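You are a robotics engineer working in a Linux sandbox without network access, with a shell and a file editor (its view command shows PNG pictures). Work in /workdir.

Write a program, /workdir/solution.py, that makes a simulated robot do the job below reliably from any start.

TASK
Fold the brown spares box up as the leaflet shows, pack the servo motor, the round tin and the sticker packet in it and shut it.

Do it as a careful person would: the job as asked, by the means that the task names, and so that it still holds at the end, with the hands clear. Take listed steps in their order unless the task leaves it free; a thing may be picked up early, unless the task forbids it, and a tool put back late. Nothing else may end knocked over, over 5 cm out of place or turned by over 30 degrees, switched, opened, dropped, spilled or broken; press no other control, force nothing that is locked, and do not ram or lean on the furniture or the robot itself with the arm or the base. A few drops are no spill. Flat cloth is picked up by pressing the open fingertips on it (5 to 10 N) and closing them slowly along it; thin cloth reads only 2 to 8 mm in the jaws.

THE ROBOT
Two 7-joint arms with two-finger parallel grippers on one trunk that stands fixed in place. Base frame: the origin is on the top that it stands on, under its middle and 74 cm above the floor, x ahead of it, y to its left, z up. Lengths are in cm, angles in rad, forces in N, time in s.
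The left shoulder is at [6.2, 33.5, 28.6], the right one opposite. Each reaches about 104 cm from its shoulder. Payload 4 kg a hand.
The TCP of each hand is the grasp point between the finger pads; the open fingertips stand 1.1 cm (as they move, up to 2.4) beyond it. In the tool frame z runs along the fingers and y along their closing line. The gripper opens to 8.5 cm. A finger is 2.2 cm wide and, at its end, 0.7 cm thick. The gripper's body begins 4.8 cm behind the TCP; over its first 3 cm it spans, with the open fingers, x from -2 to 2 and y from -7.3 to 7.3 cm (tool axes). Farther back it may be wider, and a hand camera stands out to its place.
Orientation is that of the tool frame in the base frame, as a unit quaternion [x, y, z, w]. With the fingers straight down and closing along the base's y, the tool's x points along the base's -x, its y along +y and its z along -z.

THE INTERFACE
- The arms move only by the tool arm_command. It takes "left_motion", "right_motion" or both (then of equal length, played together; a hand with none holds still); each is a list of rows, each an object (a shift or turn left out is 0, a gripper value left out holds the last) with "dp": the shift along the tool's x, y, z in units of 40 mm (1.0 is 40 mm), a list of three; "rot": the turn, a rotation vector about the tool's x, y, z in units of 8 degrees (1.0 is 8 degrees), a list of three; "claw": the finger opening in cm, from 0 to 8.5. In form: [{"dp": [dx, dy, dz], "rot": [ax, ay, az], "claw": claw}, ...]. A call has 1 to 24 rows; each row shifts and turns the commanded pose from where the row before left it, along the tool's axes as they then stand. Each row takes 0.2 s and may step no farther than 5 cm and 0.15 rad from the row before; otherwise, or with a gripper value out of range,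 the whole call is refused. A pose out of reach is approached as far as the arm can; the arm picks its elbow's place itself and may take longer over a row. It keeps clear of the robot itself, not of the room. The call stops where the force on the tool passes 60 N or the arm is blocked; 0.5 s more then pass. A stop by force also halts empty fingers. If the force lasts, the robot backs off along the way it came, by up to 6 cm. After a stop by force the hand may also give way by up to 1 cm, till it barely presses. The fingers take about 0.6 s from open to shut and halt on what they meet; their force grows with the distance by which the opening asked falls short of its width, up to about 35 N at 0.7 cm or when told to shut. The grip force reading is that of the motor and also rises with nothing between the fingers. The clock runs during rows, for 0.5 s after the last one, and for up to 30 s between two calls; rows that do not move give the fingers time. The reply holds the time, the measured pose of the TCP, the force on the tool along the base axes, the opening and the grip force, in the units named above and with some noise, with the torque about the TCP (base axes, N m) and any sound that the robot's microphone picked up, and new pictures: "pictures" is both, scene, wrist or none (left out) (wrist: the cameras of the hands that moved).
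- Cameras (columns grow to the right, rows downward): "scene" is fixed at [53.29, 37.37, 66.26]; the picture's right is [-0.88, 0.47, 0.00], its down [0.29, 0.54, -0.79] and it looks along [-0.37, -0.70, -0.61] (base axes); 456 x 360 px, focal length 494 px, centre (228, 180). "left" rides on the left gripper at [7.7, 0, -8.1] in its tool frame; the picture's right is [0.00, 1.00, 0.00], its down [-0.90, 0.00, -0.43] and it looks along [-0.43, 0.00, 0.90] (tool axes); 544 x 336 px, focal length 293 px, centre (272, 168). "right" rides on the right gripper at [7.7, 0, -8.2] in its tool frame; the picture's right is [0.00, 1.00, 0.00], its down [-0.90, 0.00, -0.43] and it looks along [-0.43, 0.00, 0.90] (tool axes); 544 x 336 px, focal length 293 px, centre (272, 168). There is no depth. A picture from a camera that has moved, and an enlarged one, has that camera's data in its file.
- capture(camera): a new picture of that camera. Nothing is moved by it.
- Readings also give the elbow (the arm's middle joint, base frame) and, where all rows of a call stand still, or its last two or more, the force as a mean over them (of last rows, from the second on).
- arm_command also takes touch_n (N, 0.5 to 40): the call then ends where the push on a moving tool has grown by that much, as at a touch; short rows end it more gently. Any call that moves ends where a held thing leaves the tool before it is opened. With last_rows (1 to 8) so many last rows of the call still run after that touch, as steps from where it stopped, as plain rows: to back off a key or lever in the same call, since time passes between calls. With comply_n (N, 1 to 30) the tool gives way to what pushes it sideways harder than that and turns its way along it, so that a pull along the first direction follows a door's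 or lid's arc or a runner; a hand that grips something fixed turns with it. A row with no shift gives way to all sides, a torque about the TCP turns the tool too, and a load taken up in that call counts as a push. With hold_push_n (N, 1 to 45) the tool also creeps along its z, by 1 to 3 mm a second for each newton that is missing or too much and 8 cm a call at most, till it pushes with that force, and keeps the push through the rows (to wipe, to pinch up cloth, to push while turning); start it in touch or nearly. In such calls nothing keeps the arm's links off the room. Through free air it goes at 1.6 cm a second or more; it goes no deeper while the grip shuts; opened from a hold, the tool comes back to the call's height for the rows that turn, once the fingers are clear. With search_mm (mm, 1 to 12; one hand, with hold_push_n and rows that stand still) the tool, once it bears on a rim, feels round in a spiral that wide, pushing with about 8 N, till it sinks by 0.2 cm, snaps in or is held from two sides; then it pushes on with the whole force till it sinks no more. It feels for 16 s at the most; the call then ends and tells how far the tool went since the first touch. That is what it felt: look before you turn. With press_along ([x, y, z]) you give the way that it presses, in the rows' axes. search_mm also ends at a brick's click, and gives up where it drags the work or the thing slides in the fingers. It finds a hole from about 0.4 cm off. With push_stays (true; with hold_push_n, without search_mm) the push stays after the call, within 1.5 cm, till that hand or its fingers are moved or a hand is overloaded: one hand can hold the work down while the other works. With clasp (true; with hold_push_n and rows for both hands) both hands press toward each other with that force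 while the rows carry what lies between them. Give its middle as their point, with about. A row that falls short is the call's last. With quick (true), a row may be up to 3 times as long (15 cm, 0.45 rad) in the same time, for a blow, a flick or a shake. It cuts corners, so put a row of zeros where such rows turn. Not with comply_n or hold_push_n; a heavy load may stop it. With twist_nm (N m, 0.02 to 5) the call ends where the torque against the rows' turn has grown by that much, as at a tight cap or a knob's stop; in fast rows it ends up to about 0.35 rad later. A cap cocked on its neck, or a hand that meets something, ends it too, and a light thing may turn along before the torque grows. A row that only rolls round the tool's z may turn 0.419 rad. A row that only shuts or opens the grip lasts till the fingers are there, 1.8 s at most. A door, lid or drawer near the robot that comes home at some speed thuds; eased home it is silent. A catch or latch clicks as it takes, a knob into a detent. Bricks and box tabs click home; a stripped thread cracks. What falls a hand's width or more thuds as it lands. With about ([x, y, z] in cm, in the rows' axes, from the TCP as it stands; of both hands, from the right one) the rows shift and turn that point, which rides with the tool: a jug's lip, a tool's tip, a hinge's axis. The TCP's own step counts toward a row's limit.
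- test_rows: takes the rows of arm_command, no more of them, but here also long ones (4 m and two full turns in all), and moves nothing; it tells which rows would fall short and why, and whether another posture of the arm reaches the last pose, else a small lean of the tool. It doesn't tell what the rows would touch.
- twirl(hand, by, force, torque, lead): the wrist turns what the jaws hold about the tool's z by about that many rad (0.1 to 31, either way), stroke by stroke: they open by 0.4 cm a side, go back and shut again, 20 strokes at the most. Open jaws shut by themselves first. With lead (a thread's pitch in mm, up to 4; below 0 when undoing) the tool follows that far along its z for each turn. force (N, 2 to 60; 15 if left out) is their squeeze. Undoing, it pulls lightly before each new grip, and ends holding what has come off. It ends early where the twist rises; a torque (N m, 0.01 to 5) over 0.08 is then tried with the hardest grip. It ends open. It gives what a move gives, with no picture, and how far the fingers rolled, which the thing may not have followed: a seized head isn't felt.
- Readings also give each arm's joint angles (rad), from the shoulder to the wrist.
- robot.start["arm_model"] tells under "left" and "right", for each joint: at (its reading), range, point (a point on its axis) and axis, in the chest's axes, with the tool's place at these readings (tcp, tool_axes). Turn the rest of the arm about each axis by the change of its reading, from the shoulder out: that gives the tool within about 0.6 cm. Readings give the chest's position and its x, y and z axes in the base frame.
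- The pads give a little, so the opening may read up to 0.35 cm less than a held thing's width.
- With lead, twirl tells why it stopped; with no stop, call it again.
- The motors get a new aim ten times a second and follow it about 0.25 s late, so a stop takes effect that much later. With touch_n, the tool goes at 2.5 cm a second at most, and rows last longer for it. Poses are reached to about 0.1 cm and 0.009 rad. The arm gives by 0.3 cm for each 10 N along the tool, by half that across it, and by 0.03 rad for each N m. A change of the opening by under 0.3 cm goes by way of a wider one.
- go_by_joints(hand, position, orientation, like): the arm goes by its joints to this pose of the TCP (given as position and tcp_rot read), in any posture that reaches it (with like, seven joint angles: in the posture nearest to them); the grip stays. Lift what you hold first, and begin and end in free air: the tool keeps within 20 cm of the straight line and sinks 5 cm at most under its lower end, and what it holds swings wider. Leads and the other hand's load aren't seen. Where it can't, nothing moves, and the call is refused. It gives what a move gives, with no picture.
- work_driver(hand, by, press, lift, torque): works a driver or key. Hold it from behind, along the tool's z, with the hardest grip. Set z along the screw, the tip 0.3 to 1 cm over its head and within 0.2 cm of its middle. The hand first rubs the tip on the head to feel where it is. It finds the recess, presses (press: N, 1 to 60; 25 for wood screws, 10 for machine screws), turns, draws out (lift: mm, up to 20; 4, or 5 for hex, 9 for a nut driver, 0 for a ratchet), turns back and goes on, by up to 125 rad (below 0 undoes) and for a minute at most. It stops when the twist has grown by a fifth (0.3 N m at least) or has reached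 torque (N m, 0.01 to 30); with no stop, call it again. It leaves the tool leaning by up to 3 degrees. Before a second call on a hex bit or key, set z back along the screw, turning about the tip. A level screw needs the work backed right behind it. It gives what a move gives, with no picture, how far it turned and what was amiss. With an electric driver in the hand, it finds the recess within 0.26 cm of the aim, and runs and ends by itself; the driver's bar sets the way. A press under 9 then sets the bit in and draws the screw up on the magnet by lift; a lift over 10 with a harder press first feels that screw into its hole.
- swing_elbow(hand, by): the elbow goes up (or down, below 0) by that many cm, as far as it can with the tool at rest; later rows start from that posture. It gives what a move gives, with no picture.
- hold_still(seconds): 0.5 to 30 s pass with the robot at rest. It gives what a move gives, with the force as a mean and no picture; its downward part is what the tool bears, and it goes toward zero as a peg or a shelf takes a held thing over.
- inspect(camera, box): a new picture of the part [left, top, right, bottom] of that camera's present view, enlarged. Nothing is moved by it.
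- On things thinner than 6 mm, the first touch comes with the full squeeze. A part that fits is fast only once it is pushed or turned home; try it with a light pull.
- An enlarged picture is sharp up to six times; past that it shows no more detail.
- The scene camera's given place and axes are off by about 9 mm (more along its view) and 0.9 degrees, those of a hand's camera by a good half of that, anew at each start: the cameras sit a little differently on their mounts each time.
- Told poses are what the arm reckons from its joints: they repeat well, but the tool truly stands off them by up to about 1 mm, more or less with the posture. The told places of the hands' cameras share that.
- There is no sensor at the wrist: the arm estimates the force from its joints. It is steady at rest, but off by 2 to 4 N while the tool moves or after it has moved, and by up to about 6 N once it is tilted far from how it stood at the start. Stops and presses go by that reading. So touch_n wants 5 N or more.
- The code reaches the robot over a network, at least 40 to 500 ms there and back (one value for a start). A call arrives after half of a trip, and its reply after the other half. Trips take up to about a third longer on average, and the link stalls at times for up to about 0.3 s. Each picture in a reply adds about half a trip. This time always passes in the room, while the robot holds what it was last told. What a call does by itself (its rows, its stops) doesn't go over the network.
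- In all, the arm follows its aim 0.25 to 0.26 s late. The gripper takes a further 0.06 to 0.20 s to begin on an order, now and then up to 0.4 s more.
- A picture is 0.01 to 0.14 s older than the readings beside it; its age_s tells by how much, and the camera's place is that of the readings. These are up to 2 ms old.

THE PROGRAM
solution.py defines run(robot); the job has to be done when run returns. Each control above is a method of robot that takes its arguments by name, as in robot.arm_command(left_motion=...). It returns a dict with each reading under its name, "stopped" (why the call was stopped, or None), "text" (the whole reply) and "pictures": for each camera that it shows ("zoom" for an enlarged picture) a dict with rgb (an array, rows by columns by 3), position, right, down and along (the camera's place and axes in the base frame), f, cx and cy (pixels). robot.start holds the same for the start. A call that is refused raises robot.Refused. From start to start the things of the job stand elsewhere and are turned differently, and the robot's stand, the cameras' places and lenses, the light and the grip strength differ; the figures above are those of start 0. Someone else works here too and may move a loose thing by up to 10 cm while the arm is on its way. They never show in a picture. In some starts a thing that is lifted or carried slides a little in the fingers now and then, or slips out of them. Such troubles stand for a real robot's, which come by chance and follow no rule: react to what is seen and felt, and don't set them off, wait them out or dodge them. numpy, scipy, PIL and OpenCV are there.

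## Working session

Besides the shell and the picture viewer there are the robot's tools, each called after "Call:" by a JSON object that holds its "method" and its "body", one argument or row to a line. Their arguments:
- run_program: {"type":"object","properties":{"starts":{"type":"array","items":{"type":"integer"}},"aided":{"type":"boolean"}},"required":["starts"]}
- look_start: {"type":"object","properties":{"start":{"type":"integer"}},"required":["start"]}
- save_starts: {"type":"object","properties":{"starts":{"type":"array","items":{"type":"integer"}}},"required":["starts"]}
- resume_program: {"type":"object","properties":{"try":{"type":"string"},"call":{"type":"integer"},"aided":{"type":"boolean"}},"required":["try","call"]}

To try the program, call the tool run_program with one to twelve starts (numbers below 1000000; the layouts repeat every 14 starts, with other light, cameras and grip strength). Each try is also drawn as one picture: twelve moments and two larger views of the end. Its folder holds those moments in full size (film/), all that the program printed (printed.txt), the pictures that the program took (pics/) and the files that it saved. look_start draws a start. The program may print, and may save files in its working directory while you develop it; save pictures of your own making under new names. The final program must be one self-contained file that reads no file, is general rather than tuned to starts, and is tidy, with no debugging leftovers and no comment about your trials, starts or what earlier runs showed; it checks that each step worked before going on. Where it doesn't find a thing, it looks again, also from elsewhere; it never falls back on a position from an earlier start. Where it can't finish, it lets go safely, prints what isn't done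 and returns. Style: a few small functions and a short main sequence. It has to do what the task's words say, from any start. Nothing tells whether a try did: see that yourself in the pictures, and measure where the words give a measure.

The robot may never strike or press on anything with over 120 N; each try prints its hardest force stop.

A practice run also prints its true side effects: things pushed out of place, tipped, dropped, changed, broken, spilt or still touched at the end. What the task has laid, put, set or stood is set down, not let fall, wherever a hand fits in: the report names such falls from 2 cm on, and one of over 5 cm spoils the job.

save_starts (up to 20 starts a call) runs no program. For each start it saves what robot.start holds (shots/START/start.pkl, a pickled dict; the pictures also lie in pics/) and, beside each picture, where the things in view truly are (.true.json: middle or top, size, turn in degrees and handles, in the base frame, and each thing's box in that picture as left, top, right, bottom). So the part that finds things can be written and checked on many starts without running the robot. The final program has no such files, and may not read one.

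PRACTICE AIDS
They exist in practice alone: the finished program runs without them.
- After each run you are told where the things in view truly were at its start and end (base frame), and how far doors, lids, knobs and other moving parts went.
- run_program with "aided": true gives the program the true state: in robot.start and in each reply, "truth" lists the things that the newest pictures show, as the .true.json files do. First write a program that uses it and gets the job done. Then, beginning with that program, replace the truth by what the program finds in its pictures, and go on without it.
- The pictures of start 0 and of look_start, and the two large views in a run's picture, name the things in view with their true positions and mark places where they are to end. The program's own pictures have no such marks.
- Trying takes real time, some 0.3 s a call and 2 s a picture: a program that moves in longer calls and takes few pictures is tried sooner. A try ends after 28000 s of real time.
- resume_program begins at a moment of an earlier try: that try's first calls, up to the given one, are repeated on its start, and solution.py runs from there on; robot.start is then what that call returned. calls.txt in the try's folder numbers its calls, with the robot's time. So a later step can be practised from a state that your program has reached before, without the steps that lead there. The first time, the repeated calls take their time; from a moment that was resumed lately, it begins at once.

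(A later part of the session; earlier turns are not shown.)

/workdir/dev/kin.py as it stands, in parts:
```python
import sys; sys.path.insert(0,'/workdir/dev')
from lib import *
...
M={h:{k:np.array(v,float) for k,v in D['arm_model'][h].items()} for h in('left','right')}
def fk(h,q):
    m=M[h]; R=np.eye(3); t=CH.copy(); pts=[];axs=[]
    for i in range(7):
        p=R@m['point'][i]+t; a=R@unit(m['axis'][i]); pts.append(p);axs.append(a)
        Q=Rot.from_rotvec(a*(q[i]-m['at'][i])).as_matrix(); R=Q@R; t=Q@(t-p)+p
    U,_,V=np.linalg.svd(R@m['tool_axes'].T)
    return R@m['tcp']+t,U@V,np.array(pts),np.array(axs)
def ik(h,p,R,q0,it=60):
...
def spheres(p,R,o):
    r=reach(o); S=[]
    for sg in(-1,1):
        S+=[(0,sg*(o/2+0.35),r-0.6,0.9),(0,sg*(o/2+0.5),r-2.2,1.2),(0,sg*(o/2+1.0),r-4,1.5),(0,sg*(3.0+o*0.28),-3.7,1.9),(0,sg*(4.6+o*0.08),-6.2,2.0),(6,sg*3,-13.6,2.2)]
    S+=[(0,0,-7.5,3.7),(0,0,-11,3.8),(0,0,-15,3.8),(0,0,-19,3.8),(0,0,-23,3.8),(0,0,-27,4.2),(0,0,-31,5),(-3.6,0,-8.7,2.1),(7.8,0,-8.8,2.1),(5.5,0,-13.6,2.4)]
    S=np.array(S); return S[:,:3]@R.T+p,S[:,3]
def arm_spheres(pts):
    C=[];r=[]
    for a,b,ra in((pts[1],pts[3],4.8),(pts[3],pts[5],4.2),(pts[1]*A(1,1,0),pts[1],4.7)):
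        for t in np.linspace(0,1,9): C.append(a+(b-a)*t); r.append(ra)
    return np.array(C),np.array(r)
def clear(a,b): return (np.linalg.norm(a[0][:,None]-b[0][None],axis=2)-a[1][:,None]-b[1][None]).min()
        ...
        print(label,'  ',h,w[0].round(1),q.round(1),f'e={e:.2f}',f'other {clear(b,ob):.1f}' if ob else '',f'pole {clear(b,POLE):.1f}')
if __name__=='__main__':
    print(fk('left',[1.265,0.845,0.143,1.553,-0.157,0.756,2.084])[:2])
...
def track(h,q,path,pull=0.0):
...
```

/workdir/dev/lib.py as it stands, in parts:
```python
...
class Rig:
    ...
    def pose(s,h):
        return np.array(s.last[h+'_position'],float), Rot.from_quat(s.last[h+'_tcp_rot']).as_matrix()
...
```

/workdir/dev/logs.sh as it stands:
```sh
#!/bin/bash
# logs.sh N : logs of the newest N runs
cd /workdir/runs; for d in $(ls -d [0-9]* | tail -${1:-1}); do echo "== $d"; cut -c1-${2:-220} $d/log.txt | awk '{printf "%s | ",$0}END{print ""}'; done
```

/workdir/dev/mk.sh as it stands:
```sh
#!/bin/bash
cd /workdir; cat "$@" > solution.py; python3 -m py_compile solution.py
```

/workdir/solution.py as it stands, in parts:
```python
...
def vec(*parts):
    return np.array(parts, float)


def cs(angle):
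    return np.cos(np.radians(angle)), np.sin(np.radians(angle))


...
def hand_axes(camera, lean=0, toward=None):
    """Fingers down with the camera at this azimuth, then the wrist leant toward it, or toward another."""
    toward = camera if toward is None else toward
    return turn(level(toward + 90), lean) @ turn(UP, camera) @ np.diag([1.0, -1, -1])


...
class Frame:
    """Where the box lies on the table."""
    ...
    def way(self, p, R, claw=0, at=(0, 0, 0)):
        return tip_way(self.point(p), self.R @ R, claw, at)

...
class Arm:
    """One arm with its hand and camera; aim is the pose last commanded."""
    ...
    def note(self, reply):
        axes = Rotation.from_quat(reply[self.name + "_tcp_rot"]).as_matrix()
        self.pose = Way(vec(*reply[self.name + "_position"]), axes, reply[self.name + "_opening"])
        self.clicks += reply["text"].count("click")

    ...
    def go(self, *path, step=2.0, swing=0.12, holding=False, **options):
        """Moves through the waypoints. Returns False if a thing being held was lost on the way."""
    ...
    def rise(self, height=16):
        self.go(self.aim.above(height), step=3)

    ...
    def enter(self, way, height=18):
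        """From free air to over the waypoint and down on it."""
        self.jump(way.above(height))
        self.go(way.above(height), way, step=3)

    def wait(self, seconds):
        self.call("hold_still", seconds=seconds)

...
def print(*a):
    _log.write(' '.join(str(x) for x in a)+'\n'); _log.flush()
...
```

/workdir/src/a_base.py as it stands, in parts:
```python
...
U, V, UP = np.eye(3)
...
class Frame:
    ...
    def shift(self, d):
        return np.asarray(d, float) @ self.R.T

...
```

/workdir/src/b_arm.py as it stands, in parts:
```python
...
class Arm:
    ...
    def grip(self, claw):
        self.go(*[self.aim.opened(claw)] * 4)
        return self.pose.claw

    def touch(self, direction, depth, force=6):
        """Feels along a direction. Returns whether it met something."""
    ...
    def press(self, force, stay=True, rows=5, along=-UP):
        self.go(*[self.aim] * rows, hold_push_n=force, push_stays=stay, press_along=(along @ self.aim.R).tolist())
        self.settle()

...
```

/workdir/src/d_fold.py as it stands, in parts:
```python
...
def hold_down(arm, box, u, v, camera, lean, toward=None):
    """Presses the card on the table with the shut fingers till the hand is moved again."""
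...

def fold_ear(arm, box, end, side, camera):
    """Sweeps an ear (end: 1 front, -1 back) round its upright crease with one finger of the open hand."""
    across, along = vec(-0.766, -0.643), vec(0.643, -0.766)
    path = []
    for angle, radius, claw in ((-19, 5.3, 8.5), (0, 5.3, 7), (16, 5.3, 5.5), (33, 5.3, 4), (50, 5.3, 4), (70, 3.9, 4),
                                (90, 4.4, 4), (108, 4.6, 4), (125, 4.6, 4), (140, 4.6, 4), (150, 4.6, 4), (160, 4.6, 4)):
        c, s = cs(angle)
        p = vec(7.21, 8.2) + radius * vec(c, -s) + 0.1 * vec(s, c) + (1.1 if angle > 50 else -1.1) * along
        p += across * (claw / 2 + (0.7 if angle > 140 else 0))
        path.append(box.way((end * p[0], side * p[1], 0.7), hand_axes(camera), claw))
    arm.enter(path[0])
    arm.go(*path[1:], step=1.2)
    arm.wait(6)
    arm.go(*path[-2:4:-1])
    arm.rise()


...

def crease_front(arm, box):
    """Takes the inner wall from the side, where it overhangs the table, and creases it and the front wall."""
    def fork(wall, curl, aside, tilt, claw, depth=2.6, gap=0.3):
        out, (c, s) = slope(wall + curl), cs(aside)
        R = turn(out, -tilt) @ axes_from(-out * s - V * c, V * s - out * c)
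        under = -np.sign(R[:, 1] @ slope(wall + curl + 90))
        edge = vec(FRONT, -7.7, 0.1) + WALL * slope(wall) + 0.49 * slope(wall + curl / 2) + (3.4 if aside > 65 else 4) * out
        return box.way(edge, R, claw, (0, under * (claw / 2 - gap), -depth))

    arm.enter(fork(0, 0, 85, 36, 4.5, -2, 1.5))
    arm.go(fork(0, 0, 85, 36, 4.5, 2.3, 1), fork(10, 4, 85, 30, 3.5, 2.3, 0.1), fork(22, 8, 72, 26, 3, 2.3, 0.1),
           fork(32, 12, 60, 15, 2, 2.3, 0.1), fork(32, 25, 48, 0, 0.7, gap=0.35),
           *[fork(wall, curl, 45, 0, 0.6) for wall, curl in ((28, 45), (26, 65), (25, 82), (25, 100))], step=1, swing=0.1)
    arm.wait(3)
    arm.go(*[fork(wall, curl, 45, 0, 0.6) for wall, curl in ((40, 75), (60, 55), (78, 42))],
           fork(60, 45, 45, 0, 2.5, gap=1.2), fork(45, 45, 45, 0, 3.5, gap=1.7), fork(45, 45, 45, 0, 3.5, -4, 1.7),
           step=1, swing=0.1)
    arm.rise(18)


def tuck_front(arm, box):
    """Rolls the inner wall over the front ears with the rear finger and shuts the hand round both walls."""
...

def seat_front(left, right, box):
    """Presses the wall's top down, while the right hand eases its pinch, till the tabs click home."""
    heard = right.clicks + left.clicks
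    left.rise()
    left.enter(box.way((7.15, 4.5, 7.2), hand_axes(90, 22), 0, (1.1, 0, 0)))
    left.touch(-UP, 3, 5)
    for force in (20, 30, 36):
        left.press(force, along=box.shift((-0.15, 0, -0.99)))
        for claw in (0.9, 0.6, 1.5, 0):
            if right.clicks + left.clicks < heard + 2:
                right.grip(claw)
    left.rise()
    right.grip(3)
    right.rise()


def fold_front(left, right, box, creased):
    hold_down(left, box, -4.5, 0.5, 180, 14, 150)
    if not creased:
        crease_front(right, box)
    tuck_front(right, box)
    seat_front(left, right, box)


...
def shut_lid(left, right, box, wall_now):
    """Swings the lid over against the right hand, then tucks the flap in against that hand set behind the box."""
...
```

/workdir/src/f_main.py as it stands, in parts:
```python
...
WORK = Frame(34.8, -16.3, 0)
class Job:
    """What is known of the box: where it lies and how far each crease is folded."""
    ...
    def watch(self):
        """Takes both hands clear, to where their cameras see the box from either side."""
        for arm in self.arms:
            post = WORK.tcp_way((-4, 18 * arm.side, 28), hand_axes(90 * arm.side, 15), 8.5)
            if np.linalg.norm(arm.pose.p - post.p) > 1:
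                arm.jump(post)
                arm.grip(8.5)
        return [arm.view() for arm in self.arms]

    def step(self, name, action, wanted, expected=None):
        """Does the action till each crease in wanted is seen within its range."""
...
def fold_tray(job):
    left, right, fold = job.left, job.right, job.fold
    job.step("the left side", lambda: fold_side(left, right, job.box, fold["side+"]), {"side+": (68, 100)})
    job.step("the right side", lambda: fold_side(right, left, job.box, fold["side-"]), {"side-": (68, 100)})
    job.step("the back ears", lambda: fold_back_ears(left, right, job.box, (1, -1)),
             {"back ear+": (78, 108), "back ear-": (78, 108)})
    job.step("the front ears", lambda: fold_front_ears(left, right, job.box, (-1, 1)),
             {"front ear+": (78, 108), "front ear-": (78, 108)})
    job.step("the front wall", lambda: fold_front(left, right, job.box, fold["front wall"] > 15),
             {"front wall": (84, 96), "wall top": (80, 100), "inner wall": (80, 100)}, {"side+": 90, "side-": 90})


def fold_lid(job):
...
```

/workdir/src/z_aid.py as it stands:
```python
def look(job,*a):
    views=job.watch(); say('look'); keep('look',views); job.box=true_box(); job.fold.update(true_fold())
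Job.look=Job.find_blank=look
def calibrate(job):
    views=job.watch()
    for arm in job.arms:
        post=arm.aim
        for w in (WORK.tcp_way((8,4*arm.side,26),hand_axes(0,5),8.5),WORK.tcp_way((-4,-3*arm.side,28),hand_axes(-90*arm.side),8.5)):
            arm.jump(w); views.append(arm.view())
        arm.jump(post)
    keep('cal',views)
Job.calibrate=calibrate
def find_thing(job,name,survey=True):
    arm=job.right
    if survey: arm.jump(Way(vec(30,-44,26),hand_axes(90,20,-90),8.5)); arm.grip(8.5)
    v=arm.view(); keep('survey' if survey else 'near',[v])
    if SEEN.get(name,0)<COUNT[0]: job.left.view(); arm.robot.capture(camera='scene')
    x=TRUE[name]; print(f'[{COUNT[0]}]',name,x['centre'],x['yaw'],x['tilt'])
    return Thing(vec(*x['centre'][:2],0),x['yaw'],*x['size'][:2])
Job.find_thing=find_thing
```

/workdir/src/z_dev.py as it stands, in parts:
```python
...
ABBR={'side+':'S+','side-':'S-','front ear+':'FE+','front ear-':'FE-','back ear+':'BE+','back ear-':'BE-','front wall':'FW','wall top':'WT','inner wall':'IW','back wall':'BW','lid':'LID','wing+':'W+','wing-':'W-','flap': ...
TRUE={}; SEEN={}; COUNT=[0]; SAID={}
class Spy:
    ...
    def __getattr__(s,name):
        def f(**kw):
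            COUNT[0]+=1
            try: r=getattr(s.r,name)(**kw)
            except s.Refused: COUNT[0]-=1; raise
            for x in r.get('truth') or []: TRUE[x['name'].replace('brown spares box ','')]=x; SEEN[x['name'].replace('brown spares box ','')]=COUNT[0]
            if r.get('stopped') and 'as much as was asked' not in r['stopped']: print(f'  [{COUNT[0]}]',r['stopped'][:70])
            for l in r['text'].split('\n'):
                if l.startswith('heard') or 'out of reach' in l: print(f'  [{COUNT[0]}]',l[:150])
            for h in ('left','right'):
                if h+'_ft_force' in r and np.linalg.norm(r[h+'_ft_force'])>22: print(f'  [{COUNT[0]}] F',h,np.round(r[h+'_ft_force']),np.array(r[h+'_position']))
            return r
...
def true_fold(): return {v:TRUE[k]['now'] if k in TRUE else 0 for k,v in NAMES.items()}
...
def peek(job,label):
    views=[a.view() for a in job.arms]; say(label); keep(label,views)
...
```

```bash
cd /workdir/src; python3 - <<'E'
import re
s=open('d_fold.py').read()
a=s.index('def fold_ear('); b=s.index('def crease_front')
s=s[:a]+'''def sweep_ear(arm, box, end, side, R):
    """Sweeps an ear (end: 1 front, -1 back) round its upright crease with one finger of the open hand."""
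    across, along = vec(-0.766, -0.643), vec(0.643, -0.766)
    path = []
    for angle, radius, claw in ((-19, 5.3, 8.5), (0, 5.3, 7), (16, 5.3, 5.5), (33, 5.3, 4), (50, 5.3, 4), (70, 3.9, 4),
                                (90, 4.4, 4), (108, 4.6, 4), (125, 4.6, 4), (140, 4.6, 4), (150, 4.6, 4), (160, 4.6, 4)):
        c, s = cs(angle)
        p = vec(7.21, 8.2) + radius * vec(c, -s) + 0.1 * vec(s, c) + (1.1 if angle > 50 else -1.1) * along
        p += across * (claw / 2 + (0.7 if angle > 140 else 0))
        path.append(box.way((end * p[0], side * p[1], 3.7), R, claw, (0, 0, -2.8)))
    arm.enter(path[0], 15)
    arm.go(*path[1:], step=1.2)
    arm.wait(6)
    arm.go(*path[-2:4:-1])
    arm.rise()


def fold_back_ear(arm, holder, box):
    hold_down(holder, box, 7, 0, 0, 28)
    sweep_ear(arm, box, -1, arm.side, hand_axes(-130) if arm.side > 0 else hand_axes(-50, 7, 25))
    holder.rise()


def fold_front_ear(left, right, box, side):
    hold_down(left, box, -10.5, 0, 180, 20, 160)
    sweep_ear(right, box, 1, side, hand_axes(-50 * side))
    left.rise()


'''+s[b:]
open('d_fold.py','w').write(s)
s=open('f_main.py').read()
a=s.index('    job.step("the back ears"'); b=s.index('    job.step("the front wall"')
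s=s[:a]+'''    job.step("the left back ear", lambda: fold_back_ear(left, right, job.box), {"back ear+": (78, 108)})
    job.step("the right back ear", lambda: fold_back_ear(right, left, job.box), {"back ear-": (78, 108)})
    job.step("the left front ear", lambda: fold_front_ear(left, right, job.box, 1), {"front ear+": (78, 108)})
    job.step("the right front ear", lambda: fold_front_ear(left, right, job.box, -1), {"front ear-": (78, 108)})
'''+s[b:]
s=s.replace('''        for arm in self.arms:
            post =''','''        for arm in self.arms[::-1]:
            post =''')
open('f_main.py','w').write(s)
E
cat > ../dev/dry.py <<'E'
# dry run of solution.py on a kinematic model: reports reach and arm-to-arm clearance
import sys; sys.path.insert(0,'/workdir/dev')
import os; os.chdir('/tmp')
import kin, numpy as np
from scipy.spatial.transform import Rotation as Rot
import glob
src=''.join(open(f).read() for f in sorted(glob.glob('/workdir/src/[a-f]_*.py')))
G={}; exec(src,G); globals().update({k:v for k,v in G.items() if not k.startswith('__')})
import traceback
class Fake:
    Refused=KeyError
    def __init__(s):
        s.q={'left':np.array([0.75,0.13,0,1.85,-0.23,1,-2.21]),'right':np.array([-0.36,-0.05,0,2.04,-0.26,1.26,-1.12])}; s.o={'left':8.5,'right':8.5}; s.log={}
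    def reply(s,stopped=None):
        r={'text':'click click','stopped':stopped}
        for h in s.q:
            p,R,_,_=kin.fk(h,s.q[h]); r[h+'_position']=p; r[h+'_tcp_rot']=Rot.from_matrix(R).as_quat(); r[h+'_opening']=max(s.o[h],0.2)
        return r
    def body(s,h):
        p,R,pts,_=kin.fk(h,s.q[h]); a=kin.spheres(p,R,s.o[h]); b=kin.arm_spheres(pts); return np.vstack([a[0],b[0]]),np.r_[a[1],b[1]]
    def check(s,h,e=0):
        fs=[f for f in traceback.extract_stack() if f.filename=='<string>']; k=' '.join(f'{f.name}:{f.lineno}' for f in fs if f.name not in('go','run','call','jump','enter','<lambda>','step','do_job','rise','touch','press','grip'))
        c=kin.clear(s.body('left'),s.body('right')); pole=kin.clear(s.body(h),kin.POLE); lim=(np.minimum(s.q[h]-kin.M[h]['range'][:,0],kin.M[h]['range'][:,1]-s.q[h])).min()
        o=s.log.setdefault(k+' '+h[0],[99,99,0,9]); o[0]=min(o[0],c); o[1]=min(o[1],pole); o[2]=max(o[2],e); o[3]=min(o[3],lim)
    def hold_still(s,**k): return s.reply()
    def go_by_joints(s,hand,position,orientation,like):
        q,e,_=kin.ik(hand,np.array(position),Rot.from_quat(orientation).as_matrix(),like); q0=s.q[hand]
        for t in np.linspace(0,1,9): s.q[hand]=q0+(q-q0)*t; s.check(hand,e)
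        return s.reply()
    def arm_command(s,touch_n=None,**k):
        for h in s.q:
            rows=k.get(h+'_motion') or []
            if touch_n: rows=rows[:len(rows)//2]
            p,R,_,_=kin.fk(h,s.q[h])
            for r in rows:
                assert np.linalg.norm(r['dp'])*4<=5 and np.radians(np.linalg.norm(r['rot'])*8)<=0.15
                p=p+R@np.array(r['dp'])*4; R=R@Rot.from_rotvec(np.radians(np.array(r['rot'])*8)).as_matrix(); s.o[h]=r['claw']
                s.q[h],e,_=kin.track(h,s.q[h],[(p,R)],0.15)[-1]; s.check(h,e)
        return s.reply('touch' if touch_n else None)
    def show(s):
        for k,o in s.log.items():
            if o[0]<4.5 or o[1]<4 or o[2]>0.2 or o[3]<0.08: print(k,'arms %.1f pole %.1f err %.1f lim %.2f'%tuple(o))
Arm.view=lambda s:None
if __name__=='__main__':
    f=Fake(); job=Job(f)
    Job.look=lambda s,*a:s.watch(); Job.peek=lambda *a:None
    fold_tray(job); fold_lid(job); job.box=Frame(WORK.pose[0]+1.6,-16.3,0); shut_lid(job.left,job.right,job.box,32); job.watch()
    f.show()
E
cd ..; python3 dev/dry.py
```

```text
fold_tray:653 fold_side:345 l arms 3.3 pole 17.2 err 0.0 lim 0.32
fold_tray:654 fold_side:345 r arms 3.3 pole 23.1 err 0.0 lim 0.18
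fold_tray:655 fold_back_ear:370 sweep_ear:362 l arms 2.5 pole 11.9 err 0.0 lim 0.74
fold_tray:655 fold_back_ear:370 sweep_ear:364 l arms 2.8 pole 12.2 err 0.0 lim 0.92
fold_tray:655 fold_back_ear:370 sweep_ear:365 l arms 2.5 pole 12.2 err 0.0 lim 0.94
fold_tray:655 fold_back_ear:371 r arms 2.7 pole 23.4 err 0.0 lim 0.59
fold_tray:656 fold_back_ear:370 sweep_ear:361 r arms 8.5 pole 23.3 err 0.0 lim 0.06
fold_tray:656 fold_back_ear:370 sweep_ear:362 r arms 2.2 pole 21.8 err 0.0 lim 0.05
fold_tray:656 fold_back_ear:370 sweep_ear:364 r arms 2.5 pole 21.8 err 0.0 lim 0.17
fold_tray:657 fold_front_ear:375 hold_down:300 l arms 10.6 pole 3.8 err 0.0 lim 0.68
fold_tray:657 fold_front_ear:375 hold_down:301 l arms 10.7 pole 3.7 err 0.0 lim 0.75
fold_tray:657 fold_front_ear:375 hold_down:303 l arms 10.7 pole 3.8 err 0.0 lim 0.75
fold_tray:657 fold_front_ear:376 sweep_ear:362 r arms 3.9 pole 23.3 err 0.0 lim 0.41
fold_tray:657 fold_front_ear:376 sweep_ear:364 r arms 4.2 pole 23.3 err 0.0 lim 0.41
fold_tray:658 fold_front_ear:375 hold_down:300 l arms 10.6 pole 3.8 err 0.0 lim 0.68
fold_tray:658 fold_front_ear:375 hold_down:301 l arms 10.7 pole 3.7 err 0.0 lim 0.75
fold_tray:658 fold_front_ear:375 hold_down:303 l arms 10.7 pole 3.8 err 0.0 lim 0.75
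fold_tray:658 fold_front_ear:376 sweep_ear:362 r arms 4.0 pole 23.4 err 0.0 lim 0.29
fold_tray:658 fold_front_ear:376 sweep_ear:364 r arms 4.2 pole 23.4 err 0.0 lim 0.31
fold_tray:659 fold_front:432 tuck_front:406 r arms 2.6 pole 23.4 err 0.0 lim 0.34
fold_tray:659 fold_front:432 tuck_front:409 r arms 4.1 pole 23.4 err 0.0 lim 0.38
fold_tray:659 fold_front:433 seat_front:415 l arms 4.1 pole 10.9 err 0.0 lim 0.84
fold_tray:659 fold_front:433 seat_front:416 l arms 4.0 pole 12.0 err 0.0 lim 0.86
fold_tray:659 fold_front:433 seat_front:423 l arms 4.2 pole 21.1 err 0.0 lim 0.87
fold_tray:659 fold_front:433 seat_front:424 r arms 4.2 pole 23.4 err 0.0 lim 0.38
fold_tray:659 fold_front:433 seat_front:425 r arms 3.5 pole 23.4 err 0.0 lim 0.39
fold_tray:659 watch:627 r arms 3.5 pole 23.3 err 0.0 lim 0.48
shut_lid:543 l arms 3.0 pole 18.8 err 0.0 lim 0.77
shut_lid:547 r arms 6.8 pole 23.4 err 0.0 lim 0.02
shut_lid:548 r arms 4.3 pole 17.1 err 0.0 lim 0.04
shut_lid:549 l arms 4.4 pole 22.1 err 0.0 lim 0.70
shut_lid:552 l arms 3.6 pole 19.1 err 0.0 lim 0.76
shut_lid:555 l arms 3.7 pole 18.3 err 0.0 lim 0.88
shut_lid:556 r arms 6.4 pole 17.1 err 0.0 lim 0.05
```

```bash
cd /workdir; sed -i 's/hold_down(holder, box, 7, 0, 0, 28)/hold_down(holder, box, 7, 1.5 * holder.side, 0, 32)/; s/hand_axes(-50, 7, 25)/hand_axes(-50, 8, 25)/' src/d_fold.py; dev/mk.sh src/[a-f]_*.py src/z_dev.py src/z_aid.py
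```

```text
(no output)
```

Call:
{"method": "run_program", "body": {
  "starts": [0],
  "aided": true
}}

```text
start 0: the program ran to its end; ended at 803 s after 271 calls; force stops 0; side effects: none; picture: runs/031_start0/film.png
truly, at the start (base frame, cm): brown spares box middle [29.2, -21.8, 0.1], turned 103.0 degrees; servo motor middle [27.0, -43.4, 1.0], turned 102.0 degrees; brown spares box inside top [29.0, -21.9, 0.2], turned 103.0 degrees; round tin middle [38.1, -45.8, 1.0], turned -90.0 degrees; sticker packet middle [18.7, -44.9, 0.9], turned 147.0 degrees; brown spares box right front ear middle [36.7, -9.1, 0.1], turned to -0.0 degrees (shut 90.0, open 0.0); brown spares box inner wall middle [44.6, -18.3, 0.1], turned to -0.0 degrees (shut 90.0, open 0.0); brown spares box wall top middle [41.8, -18.9, 0.1], turned to -0.0 degrees (shut 90.0, open 0.0); brown spares box left front ear middle [41.4, -30.0, 0.1], turned to -0.0 degrees (shut 90.0, open 0.0); brown spares box front wall middle [39.0, -19.6, 0.1], turned to -0.0 degrees (shut 90.0, open 0.0); brown spares box left side middle [31.5, -32.3, 0.1], turned to -0.0 degrees (shut 90.0, open 0.0); brown spares box right side middle [26.8, -11.3, 0.1], turned to -0.0 degrees (shut 90.0, open 0.0); brown spares box left back ear middle [21.7, -34.5, 0.1], turned to 0.0 degrees (shut 90.0, open 0.0)
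truly, at the end (base frame, cm): brown spares box middle [34.7, -15.8, 0.1], turned 81.0 degrees; servo motor middle [27.0, -43.4, 1.0], turned 102.0 degrees; brown spares box inside top [34.6, -15.8, 0.2], turned 81.0 degrees; round tin middle [38.1, -45.8, 1.0], turned -90.0 degrees; sticker packet middle [18.7, -44.9, 0.9], turned 147.0 degrees; brown spares box right back ear middle [28.7, -9.1, 3.1], turned to 93.0 degrees (shut 90.0, open 0.0); brown spares box left side middle [33.3, -24.3, 2.7], turned to 79.6 degrees (shut 90.0, open 0.0); brown spares box right side middle [36.1, -7.5, 2.7], turned to 82.3 degrees (shut 90.0, open 0.0); brown spares box left back ear middle [26.7, -20.4, 3.2], turned to 91.2 degrees (shut 90.0, open 0.0); brown spares box left front ear middle [40.6, -22.6, 3.2], turned to 97.3 degrees (shut 90.0, open 0.0); brown spares box right front ear middle [42.4, -11.4, 3.1], turned to 98.0 degrees (shut 90.0, open 0.0); brown spares box right lid wing middle [16.4, -2.9, 0.1], turned to 0.2 degrees (shut 90.0, open 0.0); brown spares box back wall middle [24.7, -14.2, 0.1], turned to -0.0 degrees (shut 90.0, open 0.0); brown spares box inner wall middle [44.3, -17.4, 2.3], turned to 110.5 degrees (shut 90.0, open 0.0); brown spares box wall top middle [46.7, -17.8, 2.9], turned to 58.9 degrees (shut 90.0, open 0.0); brown spares box front wall middle [44.4, -17.4, 1.4], turned to 28.3 degrees (shut 90.0, open 0.0)
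truly, parts that move: brown spares box right front ear turns from 90 (shut) to 0 (open) degrees: -0 at the start, -2.3 to 158.7 on the way, 98 at the end; brown spares box inner wall turns from 90 (shut) to 0 (open) degrees: -0 at the start, -0 to 125.7 on the way, 110.5 at the end; brown spares box wall top turns from 90 (shut) to 0 (open) degrees: -0 at the start, -0 to 74.9 on the way, 58.9 at the end; brown spares box left front ear turns from 90 (shut) to 0 (open) degrees: -0 at the start, -4.8 to 159.5 on the way, 97.3 at the end; brown spares box front wall turns from 90 (shut) to 0 (open) degrees: -0 at the start, -0.1 to 90 on the way, 28.3 at the end; brown spares box left side turns from 90 (shut) to 0 (open) degrees: -0 at the start, -0 to 140 on the way, 79.6 at the end; brown spares box right side turns from 90 (shut) to 0 (open) degrees: -0 at the start, -0 to 138.5 on the way, 82.3 at the end; brown spares box left back ear turns from 90 (shut) to 0 (open) degrees: 0 at the start, -4.8 to 165.7 on the way, 91.2 at the end
```

```bash
cd /workdir; dev/logs.sh 1
```

```text
== 031_start0
[8] look [ 29.2 -21.8  12.9]  |   [13] stopped in row 8 (left hand): the held thing left the tool; the comman | [19] look [ 35.3 -16.6   4. ]  |   [25] stopped in row 2 (left hand): the held thing left the tool; the comman | [30] look [ 34.9 -16.6   1.1]  | [62] look [ 34.9 -16.7   1.2] S+=82  | [82] look [ 35.  -16.8   1.2] S-=83  | [99] look [ 35.1 -16.7   1.1] S+=79 BE+=94  |   [106] stopped in row 14 (right hand): the held thing left the tool; the comm | [117] look [ 36.6 -16.2   0.1] S-=75 BE-=91  | [134] look [ 36.7 -16.3   0.1] FE+=94  | [151] look [ 36.7 -16.3   0.2] S-=79 FE-=94  |   [175] stopped in row 1 (right hand): the held thing left the tool; the comma |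   [178] F left [-4.  2. 30.] [ 43.8 -12.3   7.7] |   [179] F left [-1. -0. 30.] [ 44.  -12.4   7.5] |   [180] F left [-2. -0. 29.] [ 43.9 -12.4   7.3] |   [183] F left [-7.  7. 37.] [ 43.2 -12.1   4.3] |   [184] F left [-6.  7. 36.] [ 43.2 -12.1   4.3] |   [185] F left [-7.  6. 38.] [ 43.2 -12.1   4.2] |   [186] F left [-6.  7. 38.] [ 43.2 -12.2   4.2] |   [187] F left [-7.  6. 38.] [ 43.2 -12.2   4.2] |   [190] stopped in row 3 (right hand): the held thing left the tool; the comma | [197] look [ 30.7 -16.8   0.2] S+=84 S-=84 FE+=84 FE-=86 FW=38 WT=42 IW=74  |   [212] F left [-6. -2. 22.] [ 37.6 -13.    6.8] |   [213] F left [-6. -2. 22.] [ 37.6 -13.    6.8] |   [214] F left [-7. -2. 21.] [ 37.6 -13.    6.8] |   [215] F left [-6. -2. 22.] [ 37.6 -13.    6.8] |   [216] F left [-7. -1. 31.] [ 37.6 -13.    6.8] |   [217] F left [-6. -0. 32.] [ 37.6 -13.    6.8] |   [218] F left [-6. -0. 32.] [ 37.6 -13.    6.8] |   [219] F left [-6.  0. 32.] [ 37.6 -13.    6.8] |   [220] F left [-6. -0. 32.] [ 37.6 -13.    6.8] |   [221] F left [-5.  1. 38.] [ 37.6 -13.1   6.8] |   [222] F left [-6.  1. 39.] [ 37.6 -13.1   6.8] |   [223] F left [-6.  1. 39.] [ 37.6 -13.1   6.8] |   [224] F left [-5.  0. 38.] [ 37.6 -13.1   6.8] |   [225] F left [-5. -0. 39.] [ 37.6 -13.1   6.8] | [234] look [ 32.8 -16.1  -5. ] S-=81 FE+=98 FE-=97 FW=29 WT=59 IW=111  |   [253] F left [-6.  0. 32.] [ 40.  -12.8   7. ] |   [254] F left [-6. -0. 32.] [ 40.1 -12.9   7. ] |   [255] F left [-6. -0. 32.] [ 40.1 -12.9   7. ] |   [256] F left [-6. -0. 32.] [ 40.1 -12.9   7. ] |   [257] F left [-6.  0. 32.] [ 40.1 -12.9   6.9] |   [258] F left [-7.  2. 38.] [ 40.  -12.9   6.9] |   [259] F left [-7.  2. 38.] [ 40.  -12.9   6.9] |   [260] F left [-7.  2. 38.] [ 40.  -12.9   6.9] |   [261] F left [-7.  1. 37.] [ 40.  -12.9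   6.9] |   [262] F left [-7.  1. 37.] [ 40.  -12.9   6.9] | [271] look [ 34.7 -15.8  -9.1]  | Not done: the front wall would not fold | 
```

```bash
cd /workdir; cat >> src/z_dev.py <<'E'
TRACE=[]
_go=Arm.go
def short(arm,label=''):
    for c in TRACE: arm.robot.capture(camera=arm.name if c=='own' else c)
    f=true_fold(); out=[]; b=TRUE['brown spares box']
    for k,v in f.items():
        if abs(v-SAID.get(k,0))>1.5: SAID[k]=v; out.append(f'{ABBR[k]}={v:.0f}')
    for k,v,t in (('x',b['centre'][0],0.15),('y',b['centre'][1],0.15),('az',b['yaw']-90,0.9),('tilt',b['tilt'],0.9)):
        if abs(v-SAID.get(k,0))>t: SAID[k]=v; out.append(f'{k}={v:.1f}')
    F=arm.F
    print(label,*out,f'F{np.round(F)}' if np.linalg.norm(F)>5 else '')
_note=Arm.note
def note(s,r): _note(s,r); s.F=np.array(r[s.name+'_ft_force'])
Arm.note=note
def go(s,*path,**k):
    if not TRACE: return _go(s,*path,**k)
    if all(w is path[0] or (np.allclose(w.p,path[0].p) and w.claw==path[0].claw) for w in path):
        r=_go(s,*path,**k); short(s,f'{s.name[0]}z{s.pose.p[2]:.1f}o{s.pose.claw:.1f}'); return r
    for i,w in enumerate(path):
        r=_go(s,w,**k); short(s,f'{i}')
    return r
Arm.go=go
E
cat > src/z_x.py <<'E'
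def do_job(job):
    job.look(); left,right=job.arms
    hold_down(left, job.box, 7, 1.5, 0, 32)
    TRACE[:]=['own','scene']
    sweep_ear(right, job.box, -1, -1, hand_axes(-50, 8, 25))
    TRACE[:]=[]
    left.rise(); job.look()
E
dev/mk.sh src/[a-f]_*.py src/z_dev.py src/z_aid.py src/z_x.py
```

```text
(no output)
```

Call:
{"method": "resume_program", "body": {
  "try": "031_start0",
  "call": 99,
  "aided": true
}}

```text
start 0: the program ran to its end; ended at 354 s after 77 calls; force stops 0; side effects: none; picture: runs/032_start0/film.png
truly, at the start (base frame, cm): brown spares box middle [29.2, -21.8, 0.1], turned 103.0 degrees; servo motor middle [27.0, -43.4, 1.0], turned 102.0 degrees; brown spares box inside top [29.0, -21.9, 0.2], turned 103.0 degrees; round tin middle [38.1, -45.8, 1.0], turned -90.0 degrees; sticker packet middle [18.7, -44.9, 0.9], turned 147.0 degrees; brown spares box right front ear middle [36.7, -9.1, 0.1], turned to -0.0 degrees (shut 90.0, open 0.0); brown spares box inner wall middle [44.6, -18.3, 0.1], turned to -0.0 degrees (shut 90.0, open 0.0); brown spares box wall top middle [41.8, -18.9, 0.1], turned to -0.0 degrees (shut 90.0, open 0.0); brown spares box left front ear middle [41.4, -30.0, 0.1], turned to -0.0 degrees (shut 90.0, open 0.0); brown spares box front wall middle [39.0, -19.6, 0.1], turned to -0.0 degrees (shut 90.0, open 0.0); brown spares box left side middle [31.5, -32.3, 0.1], turned to -0.0 degrees (shut 90.0, open 0.0); brown spares box right side middle [26.8, -11.3, 0.1], turned to -0.0 degrees (shut 90.0, open 0.0); brown spares box left back ear middle [21.7, -34.5, 0.1], turned to 0.0 degrees (shut 90.0, open 0.0)
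truly, at the end (base frame, cm): brown spares box middle [35.7, -16.4, 0.1], turned 89.0 degrees; servo motor middle [27.0, -43.4, 1.0], turned 102.0 degrees; brown spares box inside top [35.6, -16.4, 0.2], turned 89.0 degrees; round tin middle [38.1, -45.8, 1.0], turned -90.0 degrees; sticker packet middle [18.7, -44.9, 0.9], turned 147.0 degrees; brown spares box left side middle [35.5, -25.2, 2.7], turned to 75.4 degrees (shut 90.0, open 0.0); brown spares box right side middle [35.9, -7.8, 2.7], turned to 78.9 degrees (shut 90.0, open 0.0); brown spares box left back ear middle [28.6, -22.3, 3.4], turned to 95.2 degrees (shut 90.0, open 0.0); brown spares box right back ear middle [28.8, -10.4, 3.2], turned to 93.8 degrees (shut 90.0, open 0.0); brown spares box left front ear middle [45.7, -25.4, 2.6], turned to -0.7 degrees (shut 90.0, open 0.0); brown spares box right front ear middle [46.1, -8.0, 2.7], turned to -1.0 degrees (shut 90.0, open 0.0); brown spares box right lid wing middle [15.7, -6.1, 0.1], turned to 0.2 degrees (shut 90.0, open 0.0); brown spares box left lid wing middle [15.3, -25.7, 0.1], turned to 0.1 degrees (shut 90.0, open 0.0); brown spares box back wall middle [25.6, -16.1, 0.1], turned to -0.0 degrees (shut 90.0, open 0.0); red t-shirt middle [22.5, 24.8, 2.6], its own corners (two of the hem, then the upper outer ends) [[28.0, 27.1, 0.6], [25.4, 22.4, 0.2], [21.6, 28.1, 0.1], [22.6, 10.2, 0.7]], the middle of its top edge [18.5, 21.0, 0.2], 20% lying open; brown spares box lid middle [15.9, -15.9, 0.1], turned to 0.0 degrees (shut 90.0, open 0.0)
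truly, parts that move: brown spares box right front ear turns from 90 (shut) to 0 (open) degrees: -0 at the start, -2.3 to -0 on the way, -1 at the end; brown spares box inner wall turns from 90 (shut) to 0 (open) degrees: -0 at the start, -0 to -0 on the way, -0 at the end; brown spares box wall top turns from 90 (shut) to 0 (open) degrees: -0 at the start, -0 to -0 on the way, -0 at the end; brown spares box left front ear turns from 90 (shut) to 0 (open) degrees: -0 at the start, -4.8 to -0 on the way, -0.7 at the end; brown spares box front wall turns from 90 (shut) to 0 (open) degrees: -0 at the start, -0.1 to 1.6 on the way, 0.8 at the end; brown spares box left side turns from 90 (shut) to 0 (open) degrees: -0 at the start, -0 to 140 on the way, 75.4 at the end; brown spares box right side turns from 90 (shut) to 0 (open) degrees: -0 at the start, -0 to 138.5 on the way, 78.9 at the end; brown spares box left back ear turns from 90 (shut) to 0 (open) degrees: 0 at the start, -4.8 to 162.7 on the way, 95.2 at the end
```

```bash
cd /workdir; dev/logs.sh 1; ls runs/032_start0/pics | tr '\n' ' ' | sed 's/[0-9]*_[a-z]*.json//g'
```

```text
== 032_start0
[4] look [ 35.1 -16.7   1.1] S+=79 S-=83 BE+=94  | 0 x=35.1 y=-16.8 az=1.0  | 1  | 0 BE-=6  | 1 S-=92 BE-=15  | 2 S-=96 BE-=29 BW=-2  | 3 S-=94 BE-=48 LID=2 tilt=1.0  | 4 S-=96 BE-=51 BW=-6 LID=4 x=35.5 y=-16.5 az=-1.0 F[-4. -4.  2.] | 5 BE-=62 FW=2 x=35.9 y=-16.3 tilt=2.0 F[-10.  -7.   7.] | 6 S-=90 BE-=106 BW=-0 LID=0 az=-2.0 tilt=0.0  | 7 S-=88 BE-=126  | 8 S-=82 BE-=141  | 9 S-=79 BE-=152  | 10 S-=76 BE-=162  | 0 BE-=151 az=-1.0  | 1 BE-=140  | 2 BE-=121  | 3 BE-=104  | 4 BE-=96  | 5 x=35.7  | rz16.1o4.0  | [77] look [ 35.7 -16.4  -1.2]  | 
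 128_right.png  131_left.png  132_right.png  140_right.png  141_scene.png  143_right.png  144_scene.png  146_right.png  147_scene.png  149_right.png  150_scene.png  152_right.png  153_scene.png  155_right.png  156_scene.png  158_right.png  159_scene.png  161_right.png  162_scene.png  164_right.png  165_scene.png  167_right.png  168_scene.png  170_right.png  171_scene.png  173_right.png  174_scene.png  176_right.png  177_scene.png  180_right.png  181_scene.png  183_right.png  184_scene.png  186_right.png  187_scene.png  189_right.png  190_scene.png  192_right.png  193_scene.png  195_right.png  196_scene.png  198_right.png  199_scene.png  205_left.png  206_right.png 
```

```bash
cd /workdir; python3 - <<'E'
s=open('src/d_fold.py').read()
s=s.replace("def sweep_ear(arm, box, end, side, R):","def sweep_ear(arm, box, end, side, camera, lean=0):")
s=s.replace("        path.append(box.way((end * p[0], side * p[1], 3.7), R, claw, (0, 0, -2.8)))","        R = hand_axes(camera, lean * np.interp(angle, (33, 50, 70), (1, 0.65, 0)))\n        path.append(box.way((end * p[0], side * p[1], 0.7), R, claw))")
s=s.replace("hand_axes(-130) if arm.side > 0 else hand_axes(-50, 8, 25))","-90 - 40 * arm.side, 0 if arm.side > 0 else 16)")
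s=s.replace("sweep_ear(right, box, 1, side, hand_axes(-50 * side))","sweep_ear(right, box, 1, side, -50 * side)")
s=s.replace("arm.go(*path[-2:4:-1])","arm.go(*path[-2:4:-1])")
open('src/d_fold.py','w').write(s)
E
python3 dev/dry.py | grep back_ear
cat > src/z_x.py <<'E'
def do_job(job):
    job.look(); left,right=job.arms
    hold_down(left, job.box, 7, 1.5, 0, 32)
    TRACE[:]=['own','scene']
    sweep_ear(right, job.box, -1, -1, -50, 16)
    TRACE[:]=[]
    left.rise(); job.look()
    fold_front_ear(left, right, job.box, 1); job.look()
    fold_front_ear(left, right, job.box, -1); job.look()
    box=job.box
    hold_down(left, box, -4.5, 0.5, 180, 14, 150)
    crease_front(right, box); job.peek('creased')
    TRACE[:]=['right','left']
    tuck_front(right, box); job.peek('tucked')
    seat_front(left, right, box)
    TRACE[:]=[]
    job.look()
E
dev/mk.sh src/[a-f]_*.py src/z_dev.py src/z_aid.py src/z_x.py
```

```text
fold_tray:656 fold_back_ear:371 sweep_ear:363 l arms 3.6 pole 12.0 err 0.0 lim 0.74
fold_tray:656 fold_back_ear:371 sweep_ear:365 l arms 3.7 pole 12.2 err 0.0 lim 0.92
fold_tray:656 fold_back_ear:371 sweep_ear:366 l arms 3.4 pole 12.2 err 0.0 lim 0.94
fold_tray:656 fold_back_ear:372 r arms 3.4 pole 23.4 err 0.0 lim 0.51
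fold_tray:657 fold_back_ear:370 hold_down:300 l arms 14.5 pole 21.2 err 0.0 lim 0.03
fold_tray:657 fold_back_ear:371 sweep_ear:362 r arms 9.3 pole 23.3 err 0.0 lim 0.07
fold_tray:657 fold_back_ear:371 sweep_ear:363 r arms 3.6 pole 21.3 err 0.0 lim 0.05
fold_tray:657 fold_back_ear:371 sweep_ear:365 r arms 3.7 pole 21.3 err 0.0 lim 0.05
fold_tray:657 fold_back_ear:371 sweep_ear:366 r arms 8.9 pole 19.9 err 0.0 lim 0.06
```

Call:
{"method": "resume_program", "body": {
  "try": "031_start0",
  "call": 99,
  "aided": true
}}

```text
start 0: the program ran to its end; ended at 623 s after 234 calls; force stops 0; side effects: none; picture: runs/033_start0/film.png
truly, at the start (base frame, cm): brown spares box middle [29.2, -21.8, 0.1], turned 103.0 degrees; servo motor middle [27.0, -43.4, 1.0], turned 102.0 degrees; brown spares box inside top [29.0, -21.9, 0.2], turned 103.0 degrees; round tin middle [38.1, -45.8, 1.0], turned -90.0 degrees; sticker packet middle [18.7, -44.9, 0.9], turned 147.0 degrees; brown spares box right front ear middle [36.7, -9.1, 0.1], turned to -0.0 degrees (shut 90.0, open 0.0); brown spares box inner wall middle [44.6, -18.3, 0.1], turned to -0.0 degrees (shut 90.0, open 0.0); brown spares box wall top middle [41.8, -18.9, 0.1], turned to -0.0 degrees (shut 90.0, open 0.0); brown spares box left front ear middle [41.4, -30.0, 0.1], turned to -0.0 degrees (shut 90.0, open 0.0); brown spares box front wall middle [39.0, -19.6, 0.1], turned to -0.0 degrees (shut 90.0, open 0.0); brown spares box left side middle [31.5, -32.3, 0.1], turned to -0.0 degrees (shut 90.0, open 0.0); brown spares box right side middle [26.8, -11.3, 0.1], turned to -0.0 degrees (shut 90.0, open 0.0); brown spares box left back ear middle [21.7, -34.5, 0.1],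 turned to 0.0 degrees (shut 90.0, open 0.0)
truly, at the end (base frame, cm): brown spares box middle [35.1, -17.4, 0.1], turned 90.0 degrees; servo motor middle [27.0, -43.4, 1.0], turned 102.0 degrees; brown spares box inside top [34.9, -17.4, 0.2], turned 90.0 degrees; round tin middle [38.1, -45.8, 1.0], turned -90.0 degrees; sticker packet middle [18.7, -44.9, 0.9], turned 147.0 degrees; brown spares box left side middle [35.1, -25.5, 2.8], turned to 89.3 degrees (shut 90.0, open 0.0); brown spares box right side middle [35.0, -9.3, 2.8], turned to 89.3 degrees (shut 90.0, open 0.0); brown spares box left back ear middle [28.0, -22.8, 2.8], turned to 93.4 degrees (shut 90.0, open 0.0); brown spares box right back ear middle [28.0, -12.2, 2.8], turned to 93.7 degrees (shut 90.0, open 0.0); brown spares box wall top middle [42.3, -17.4, 5.4], turned to 89.6 degrees (shut 90.0, open 0.0); brown spares box inner wall middle [42.0, -17.4, 2.8], turned to 89.6 degrees (shut 90.0, open 0.0); brown spares box front wall middle [42.5, -17.4, 2.8], turned to 89.5 degrees (shut 90.0, open 0.0); brown spares box left lid wing middle [14.9, -27.4, 0.1], turned to 0.1 degrees (shut 90.0, open 0.0); brown spares box back wall middle [24.9, -17.5, 0.1], turned to -0.0 degrees (shut 90.0, open 0.0); brown spares box right lid wing middle [14.8, -7.7, 0.1], turned to 0.1 degrees (shut 90.0, open 0.0); red t-shirt middle [22.5, 24.8, 2.6], its own corners (two of the hem, then the upper outer ends) [[28.0, 27.1, 0.6], [25.4, 22.4, 0.2], [21.6, 28.1, 0.1], [22.6, 10.2, 0.7]], the middle of its top edge [18.5, 21.0, 0.2], 20% lying open
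truly, parts that move: brown spares box right front ear turns from 90 (shut) to 0 (open) degrees: -0 at the start, -1.1 to 161.8 on the way, 89.6 at the end; brown spares box inner wall turns from 90 (shut) to 0 (open) degrees: -0 at the start, -0 to 126.5 on the way, 89.6 at the end; brown spares box wall top turns from 90 (shut) to 0 (open) degrees: -0 at the start, -0 to 90.9 on the way, 89.6 at the end; brown spares box left front ear turns from 90 (shut) to 0 (open) degrees: -0 at the start, -0.8 to 159.9 on the way, 89.6 at the end; brown spares box front wall turns from 90 (shut) to 0 (open) degrees: -0 at the start, -0 to 92.6 on the way, 89.5 at the end; brown spares box left side turns from 90 (shut) to 0 (open) degrees: -0 at the start, -0 to 89.3 on the way, 89.3 at the end; brown spares box right side turns from 90 (shut) to 0 (open) degrees: -0 at the start, -0 to 89.3 on the way, 89.3 at the end; brown spares box left back ear turns from 90 (shut) to 0 (open) degrees: 0 at the start, -0.8 to 158.2 on the way, 93.4 at the end
```

```bash
cd /workdir; dev/logs.sh 1
```

```text
== 033_start0
[4] look [ 35.1 -16.7   1.1] S+=79 S-=83 BE+=94  | 0 x=35.1 y=-16.8 az=1.0  | 1  | 0  | 1 BE-=16  | 2 BE-=34  | 3 S-=88 BE-=50  | 4 BE-=69  | 5 BE-=89  | 6 BE-=107  | 7 S-=85 BE-=124  | 8 S-=82 BE-=139  | 9 BE-=149  | 10 S-=79 BE-=158  | 0 BE-=148  | 1 BE-=139  | 2 BE-=123  | 3 BE-=107  | 4 BE-=94  | 5  | rz16.1o4.0  | [77] look [ 35.2 -16.9   1.2]  | [94] look [ 35.2 -17.    1.2] FE+=95  | [111] look [ 35.2 -17.    1.1] FE-=94  | [124] creased [ 35.4 -17.3   1.3] FW=35 WT=8 IW=41  | 0 x=35.4 y=-17.3  | 1  | 0 FW=44 IW=46  | 1 FW=57 WT=10 IW=49  | 2 FW=64 IW=53  | 3 FW=72 WT=12 IW=58  | 4 FW=81 IW=61  | 5 FE+=99 FE-=97 FW=89 IW=64  | 6 FE+=105 FE-=103 FW=92 WT=14 IW=67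 F[ 1. -2.  7.] | 7 S+=83 S-=83 WT=16 IW=77 F[-6.  1. 15.] | 8 FE+=100 FE-=98 FW=88 WT=13 IW=86 F[-8.  4. 14.] | 9 S+=85 S-=85 FE+=90 FE-=90 IW=104  | 10 WT=15 IW=114  | 11 FW=90 IW=116  | 12 S+=86 WT=20 IW=121 F[ 1. -1.  6.] | 13 S-=88 WT=33 IW=126  | 14 WT=44  | 15 WT=53  | rz4.4o0.6 S+=88  | [184] tucked [ 35.3 -17.4   1.1]  | lz15.0o0.0 x=35.1  | 0  | 1  | lz8.2o0.0 WT=56 IW=124 tilt=1.0 F[-5.  3. 20.] | rz4.4o0.9 WT=74 IW=102  | rz4.4o0.6 IW=106 tilt=0.0  | rz4.4o1.5 WT=85 IW=94 tilt=1.0  | rz4.4o0.6 S-=89 tilt=0.0  |   [211] F left [-5.  5. 30.] [ 42.2 -12.7   8.1] | lz8.1o0.0 az=0.0 tilt=1.0 F[-5.  5. 30.] |   [214] heard: click, click |   [214] F left [-4.  5. 30.] [ 42.4 -12.7   8. ] | rz4.4o0.9 WT=90 IW=90 BW=-2 y=-17.5 tilt=2.0  |   [217] F left [-4.  6. 37.] [ 42.4 -12.7   8. ] | lz8.0o0.0 F[-4.  6. 37.] | lz13.5o0.0 BW=-0 tilt=0.0  | rz4.4o3.0  | rz16.1o3.0  | [234] look [ 35.1 -17.4   0.2]  | 
```

```bash
cd /workdir; python3 - <<'E'
s=open('src/d_fold.py').read()
a=s.index('def seat_front'); b=s.index('def fold_front(')
s=s[:a]+'''def seat_front(left, right, box):
    """Presses the wall's top down, while the right hand eases its pinch, till the tabs click home."""
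    left.rise()
    left.enter(box.way((7.15, 4.5, 7.2), hand_axes(90, 22), 0, (1.1, 0, 0)))
    left.clicks = right.clicks = 0
    left.touch(-UP, 3, 5)
    for force in (28, 34):
        left.press(force, along=box.shift((-0.15, 0, -0.99)))
        for claw in (0.9, 0.6, 1.2, 0.6, 0.9):
            if not left.clicks + right.clicks:
                right.grip(claw)
        if left.clicks + right.clicks:
            break
    left.rise()
    right.grip(3)
    right.rise()


'''+s[b:]
open('src/d_fold.py','w').write(s)
E
sed -i 's/np.linalg.norm(r\[h+._ft_force.\])>22/np.linalg.norm(r[h+"_ft_force"])>40/' src/z_dev.py
sed -i "s/if r.get('stopped') and 'as much as was asked' not in r\['stopped'\]: print(f'  \[{COUNT\[0\]}\]',r\['stopped'\]\[:70\])/if r.get('stopped') and 'as much as was asked' not in r['stopped']: print(f'[{COUNT[0]}]','lost' if 'held thing left' in r['stopped'] else r['stopped'][:100])/" src/z_dev.py
dev/mk.sh src/[a-f]_*.py src/z_dev.py src/z_aid.py
```

```text
(no output)
```

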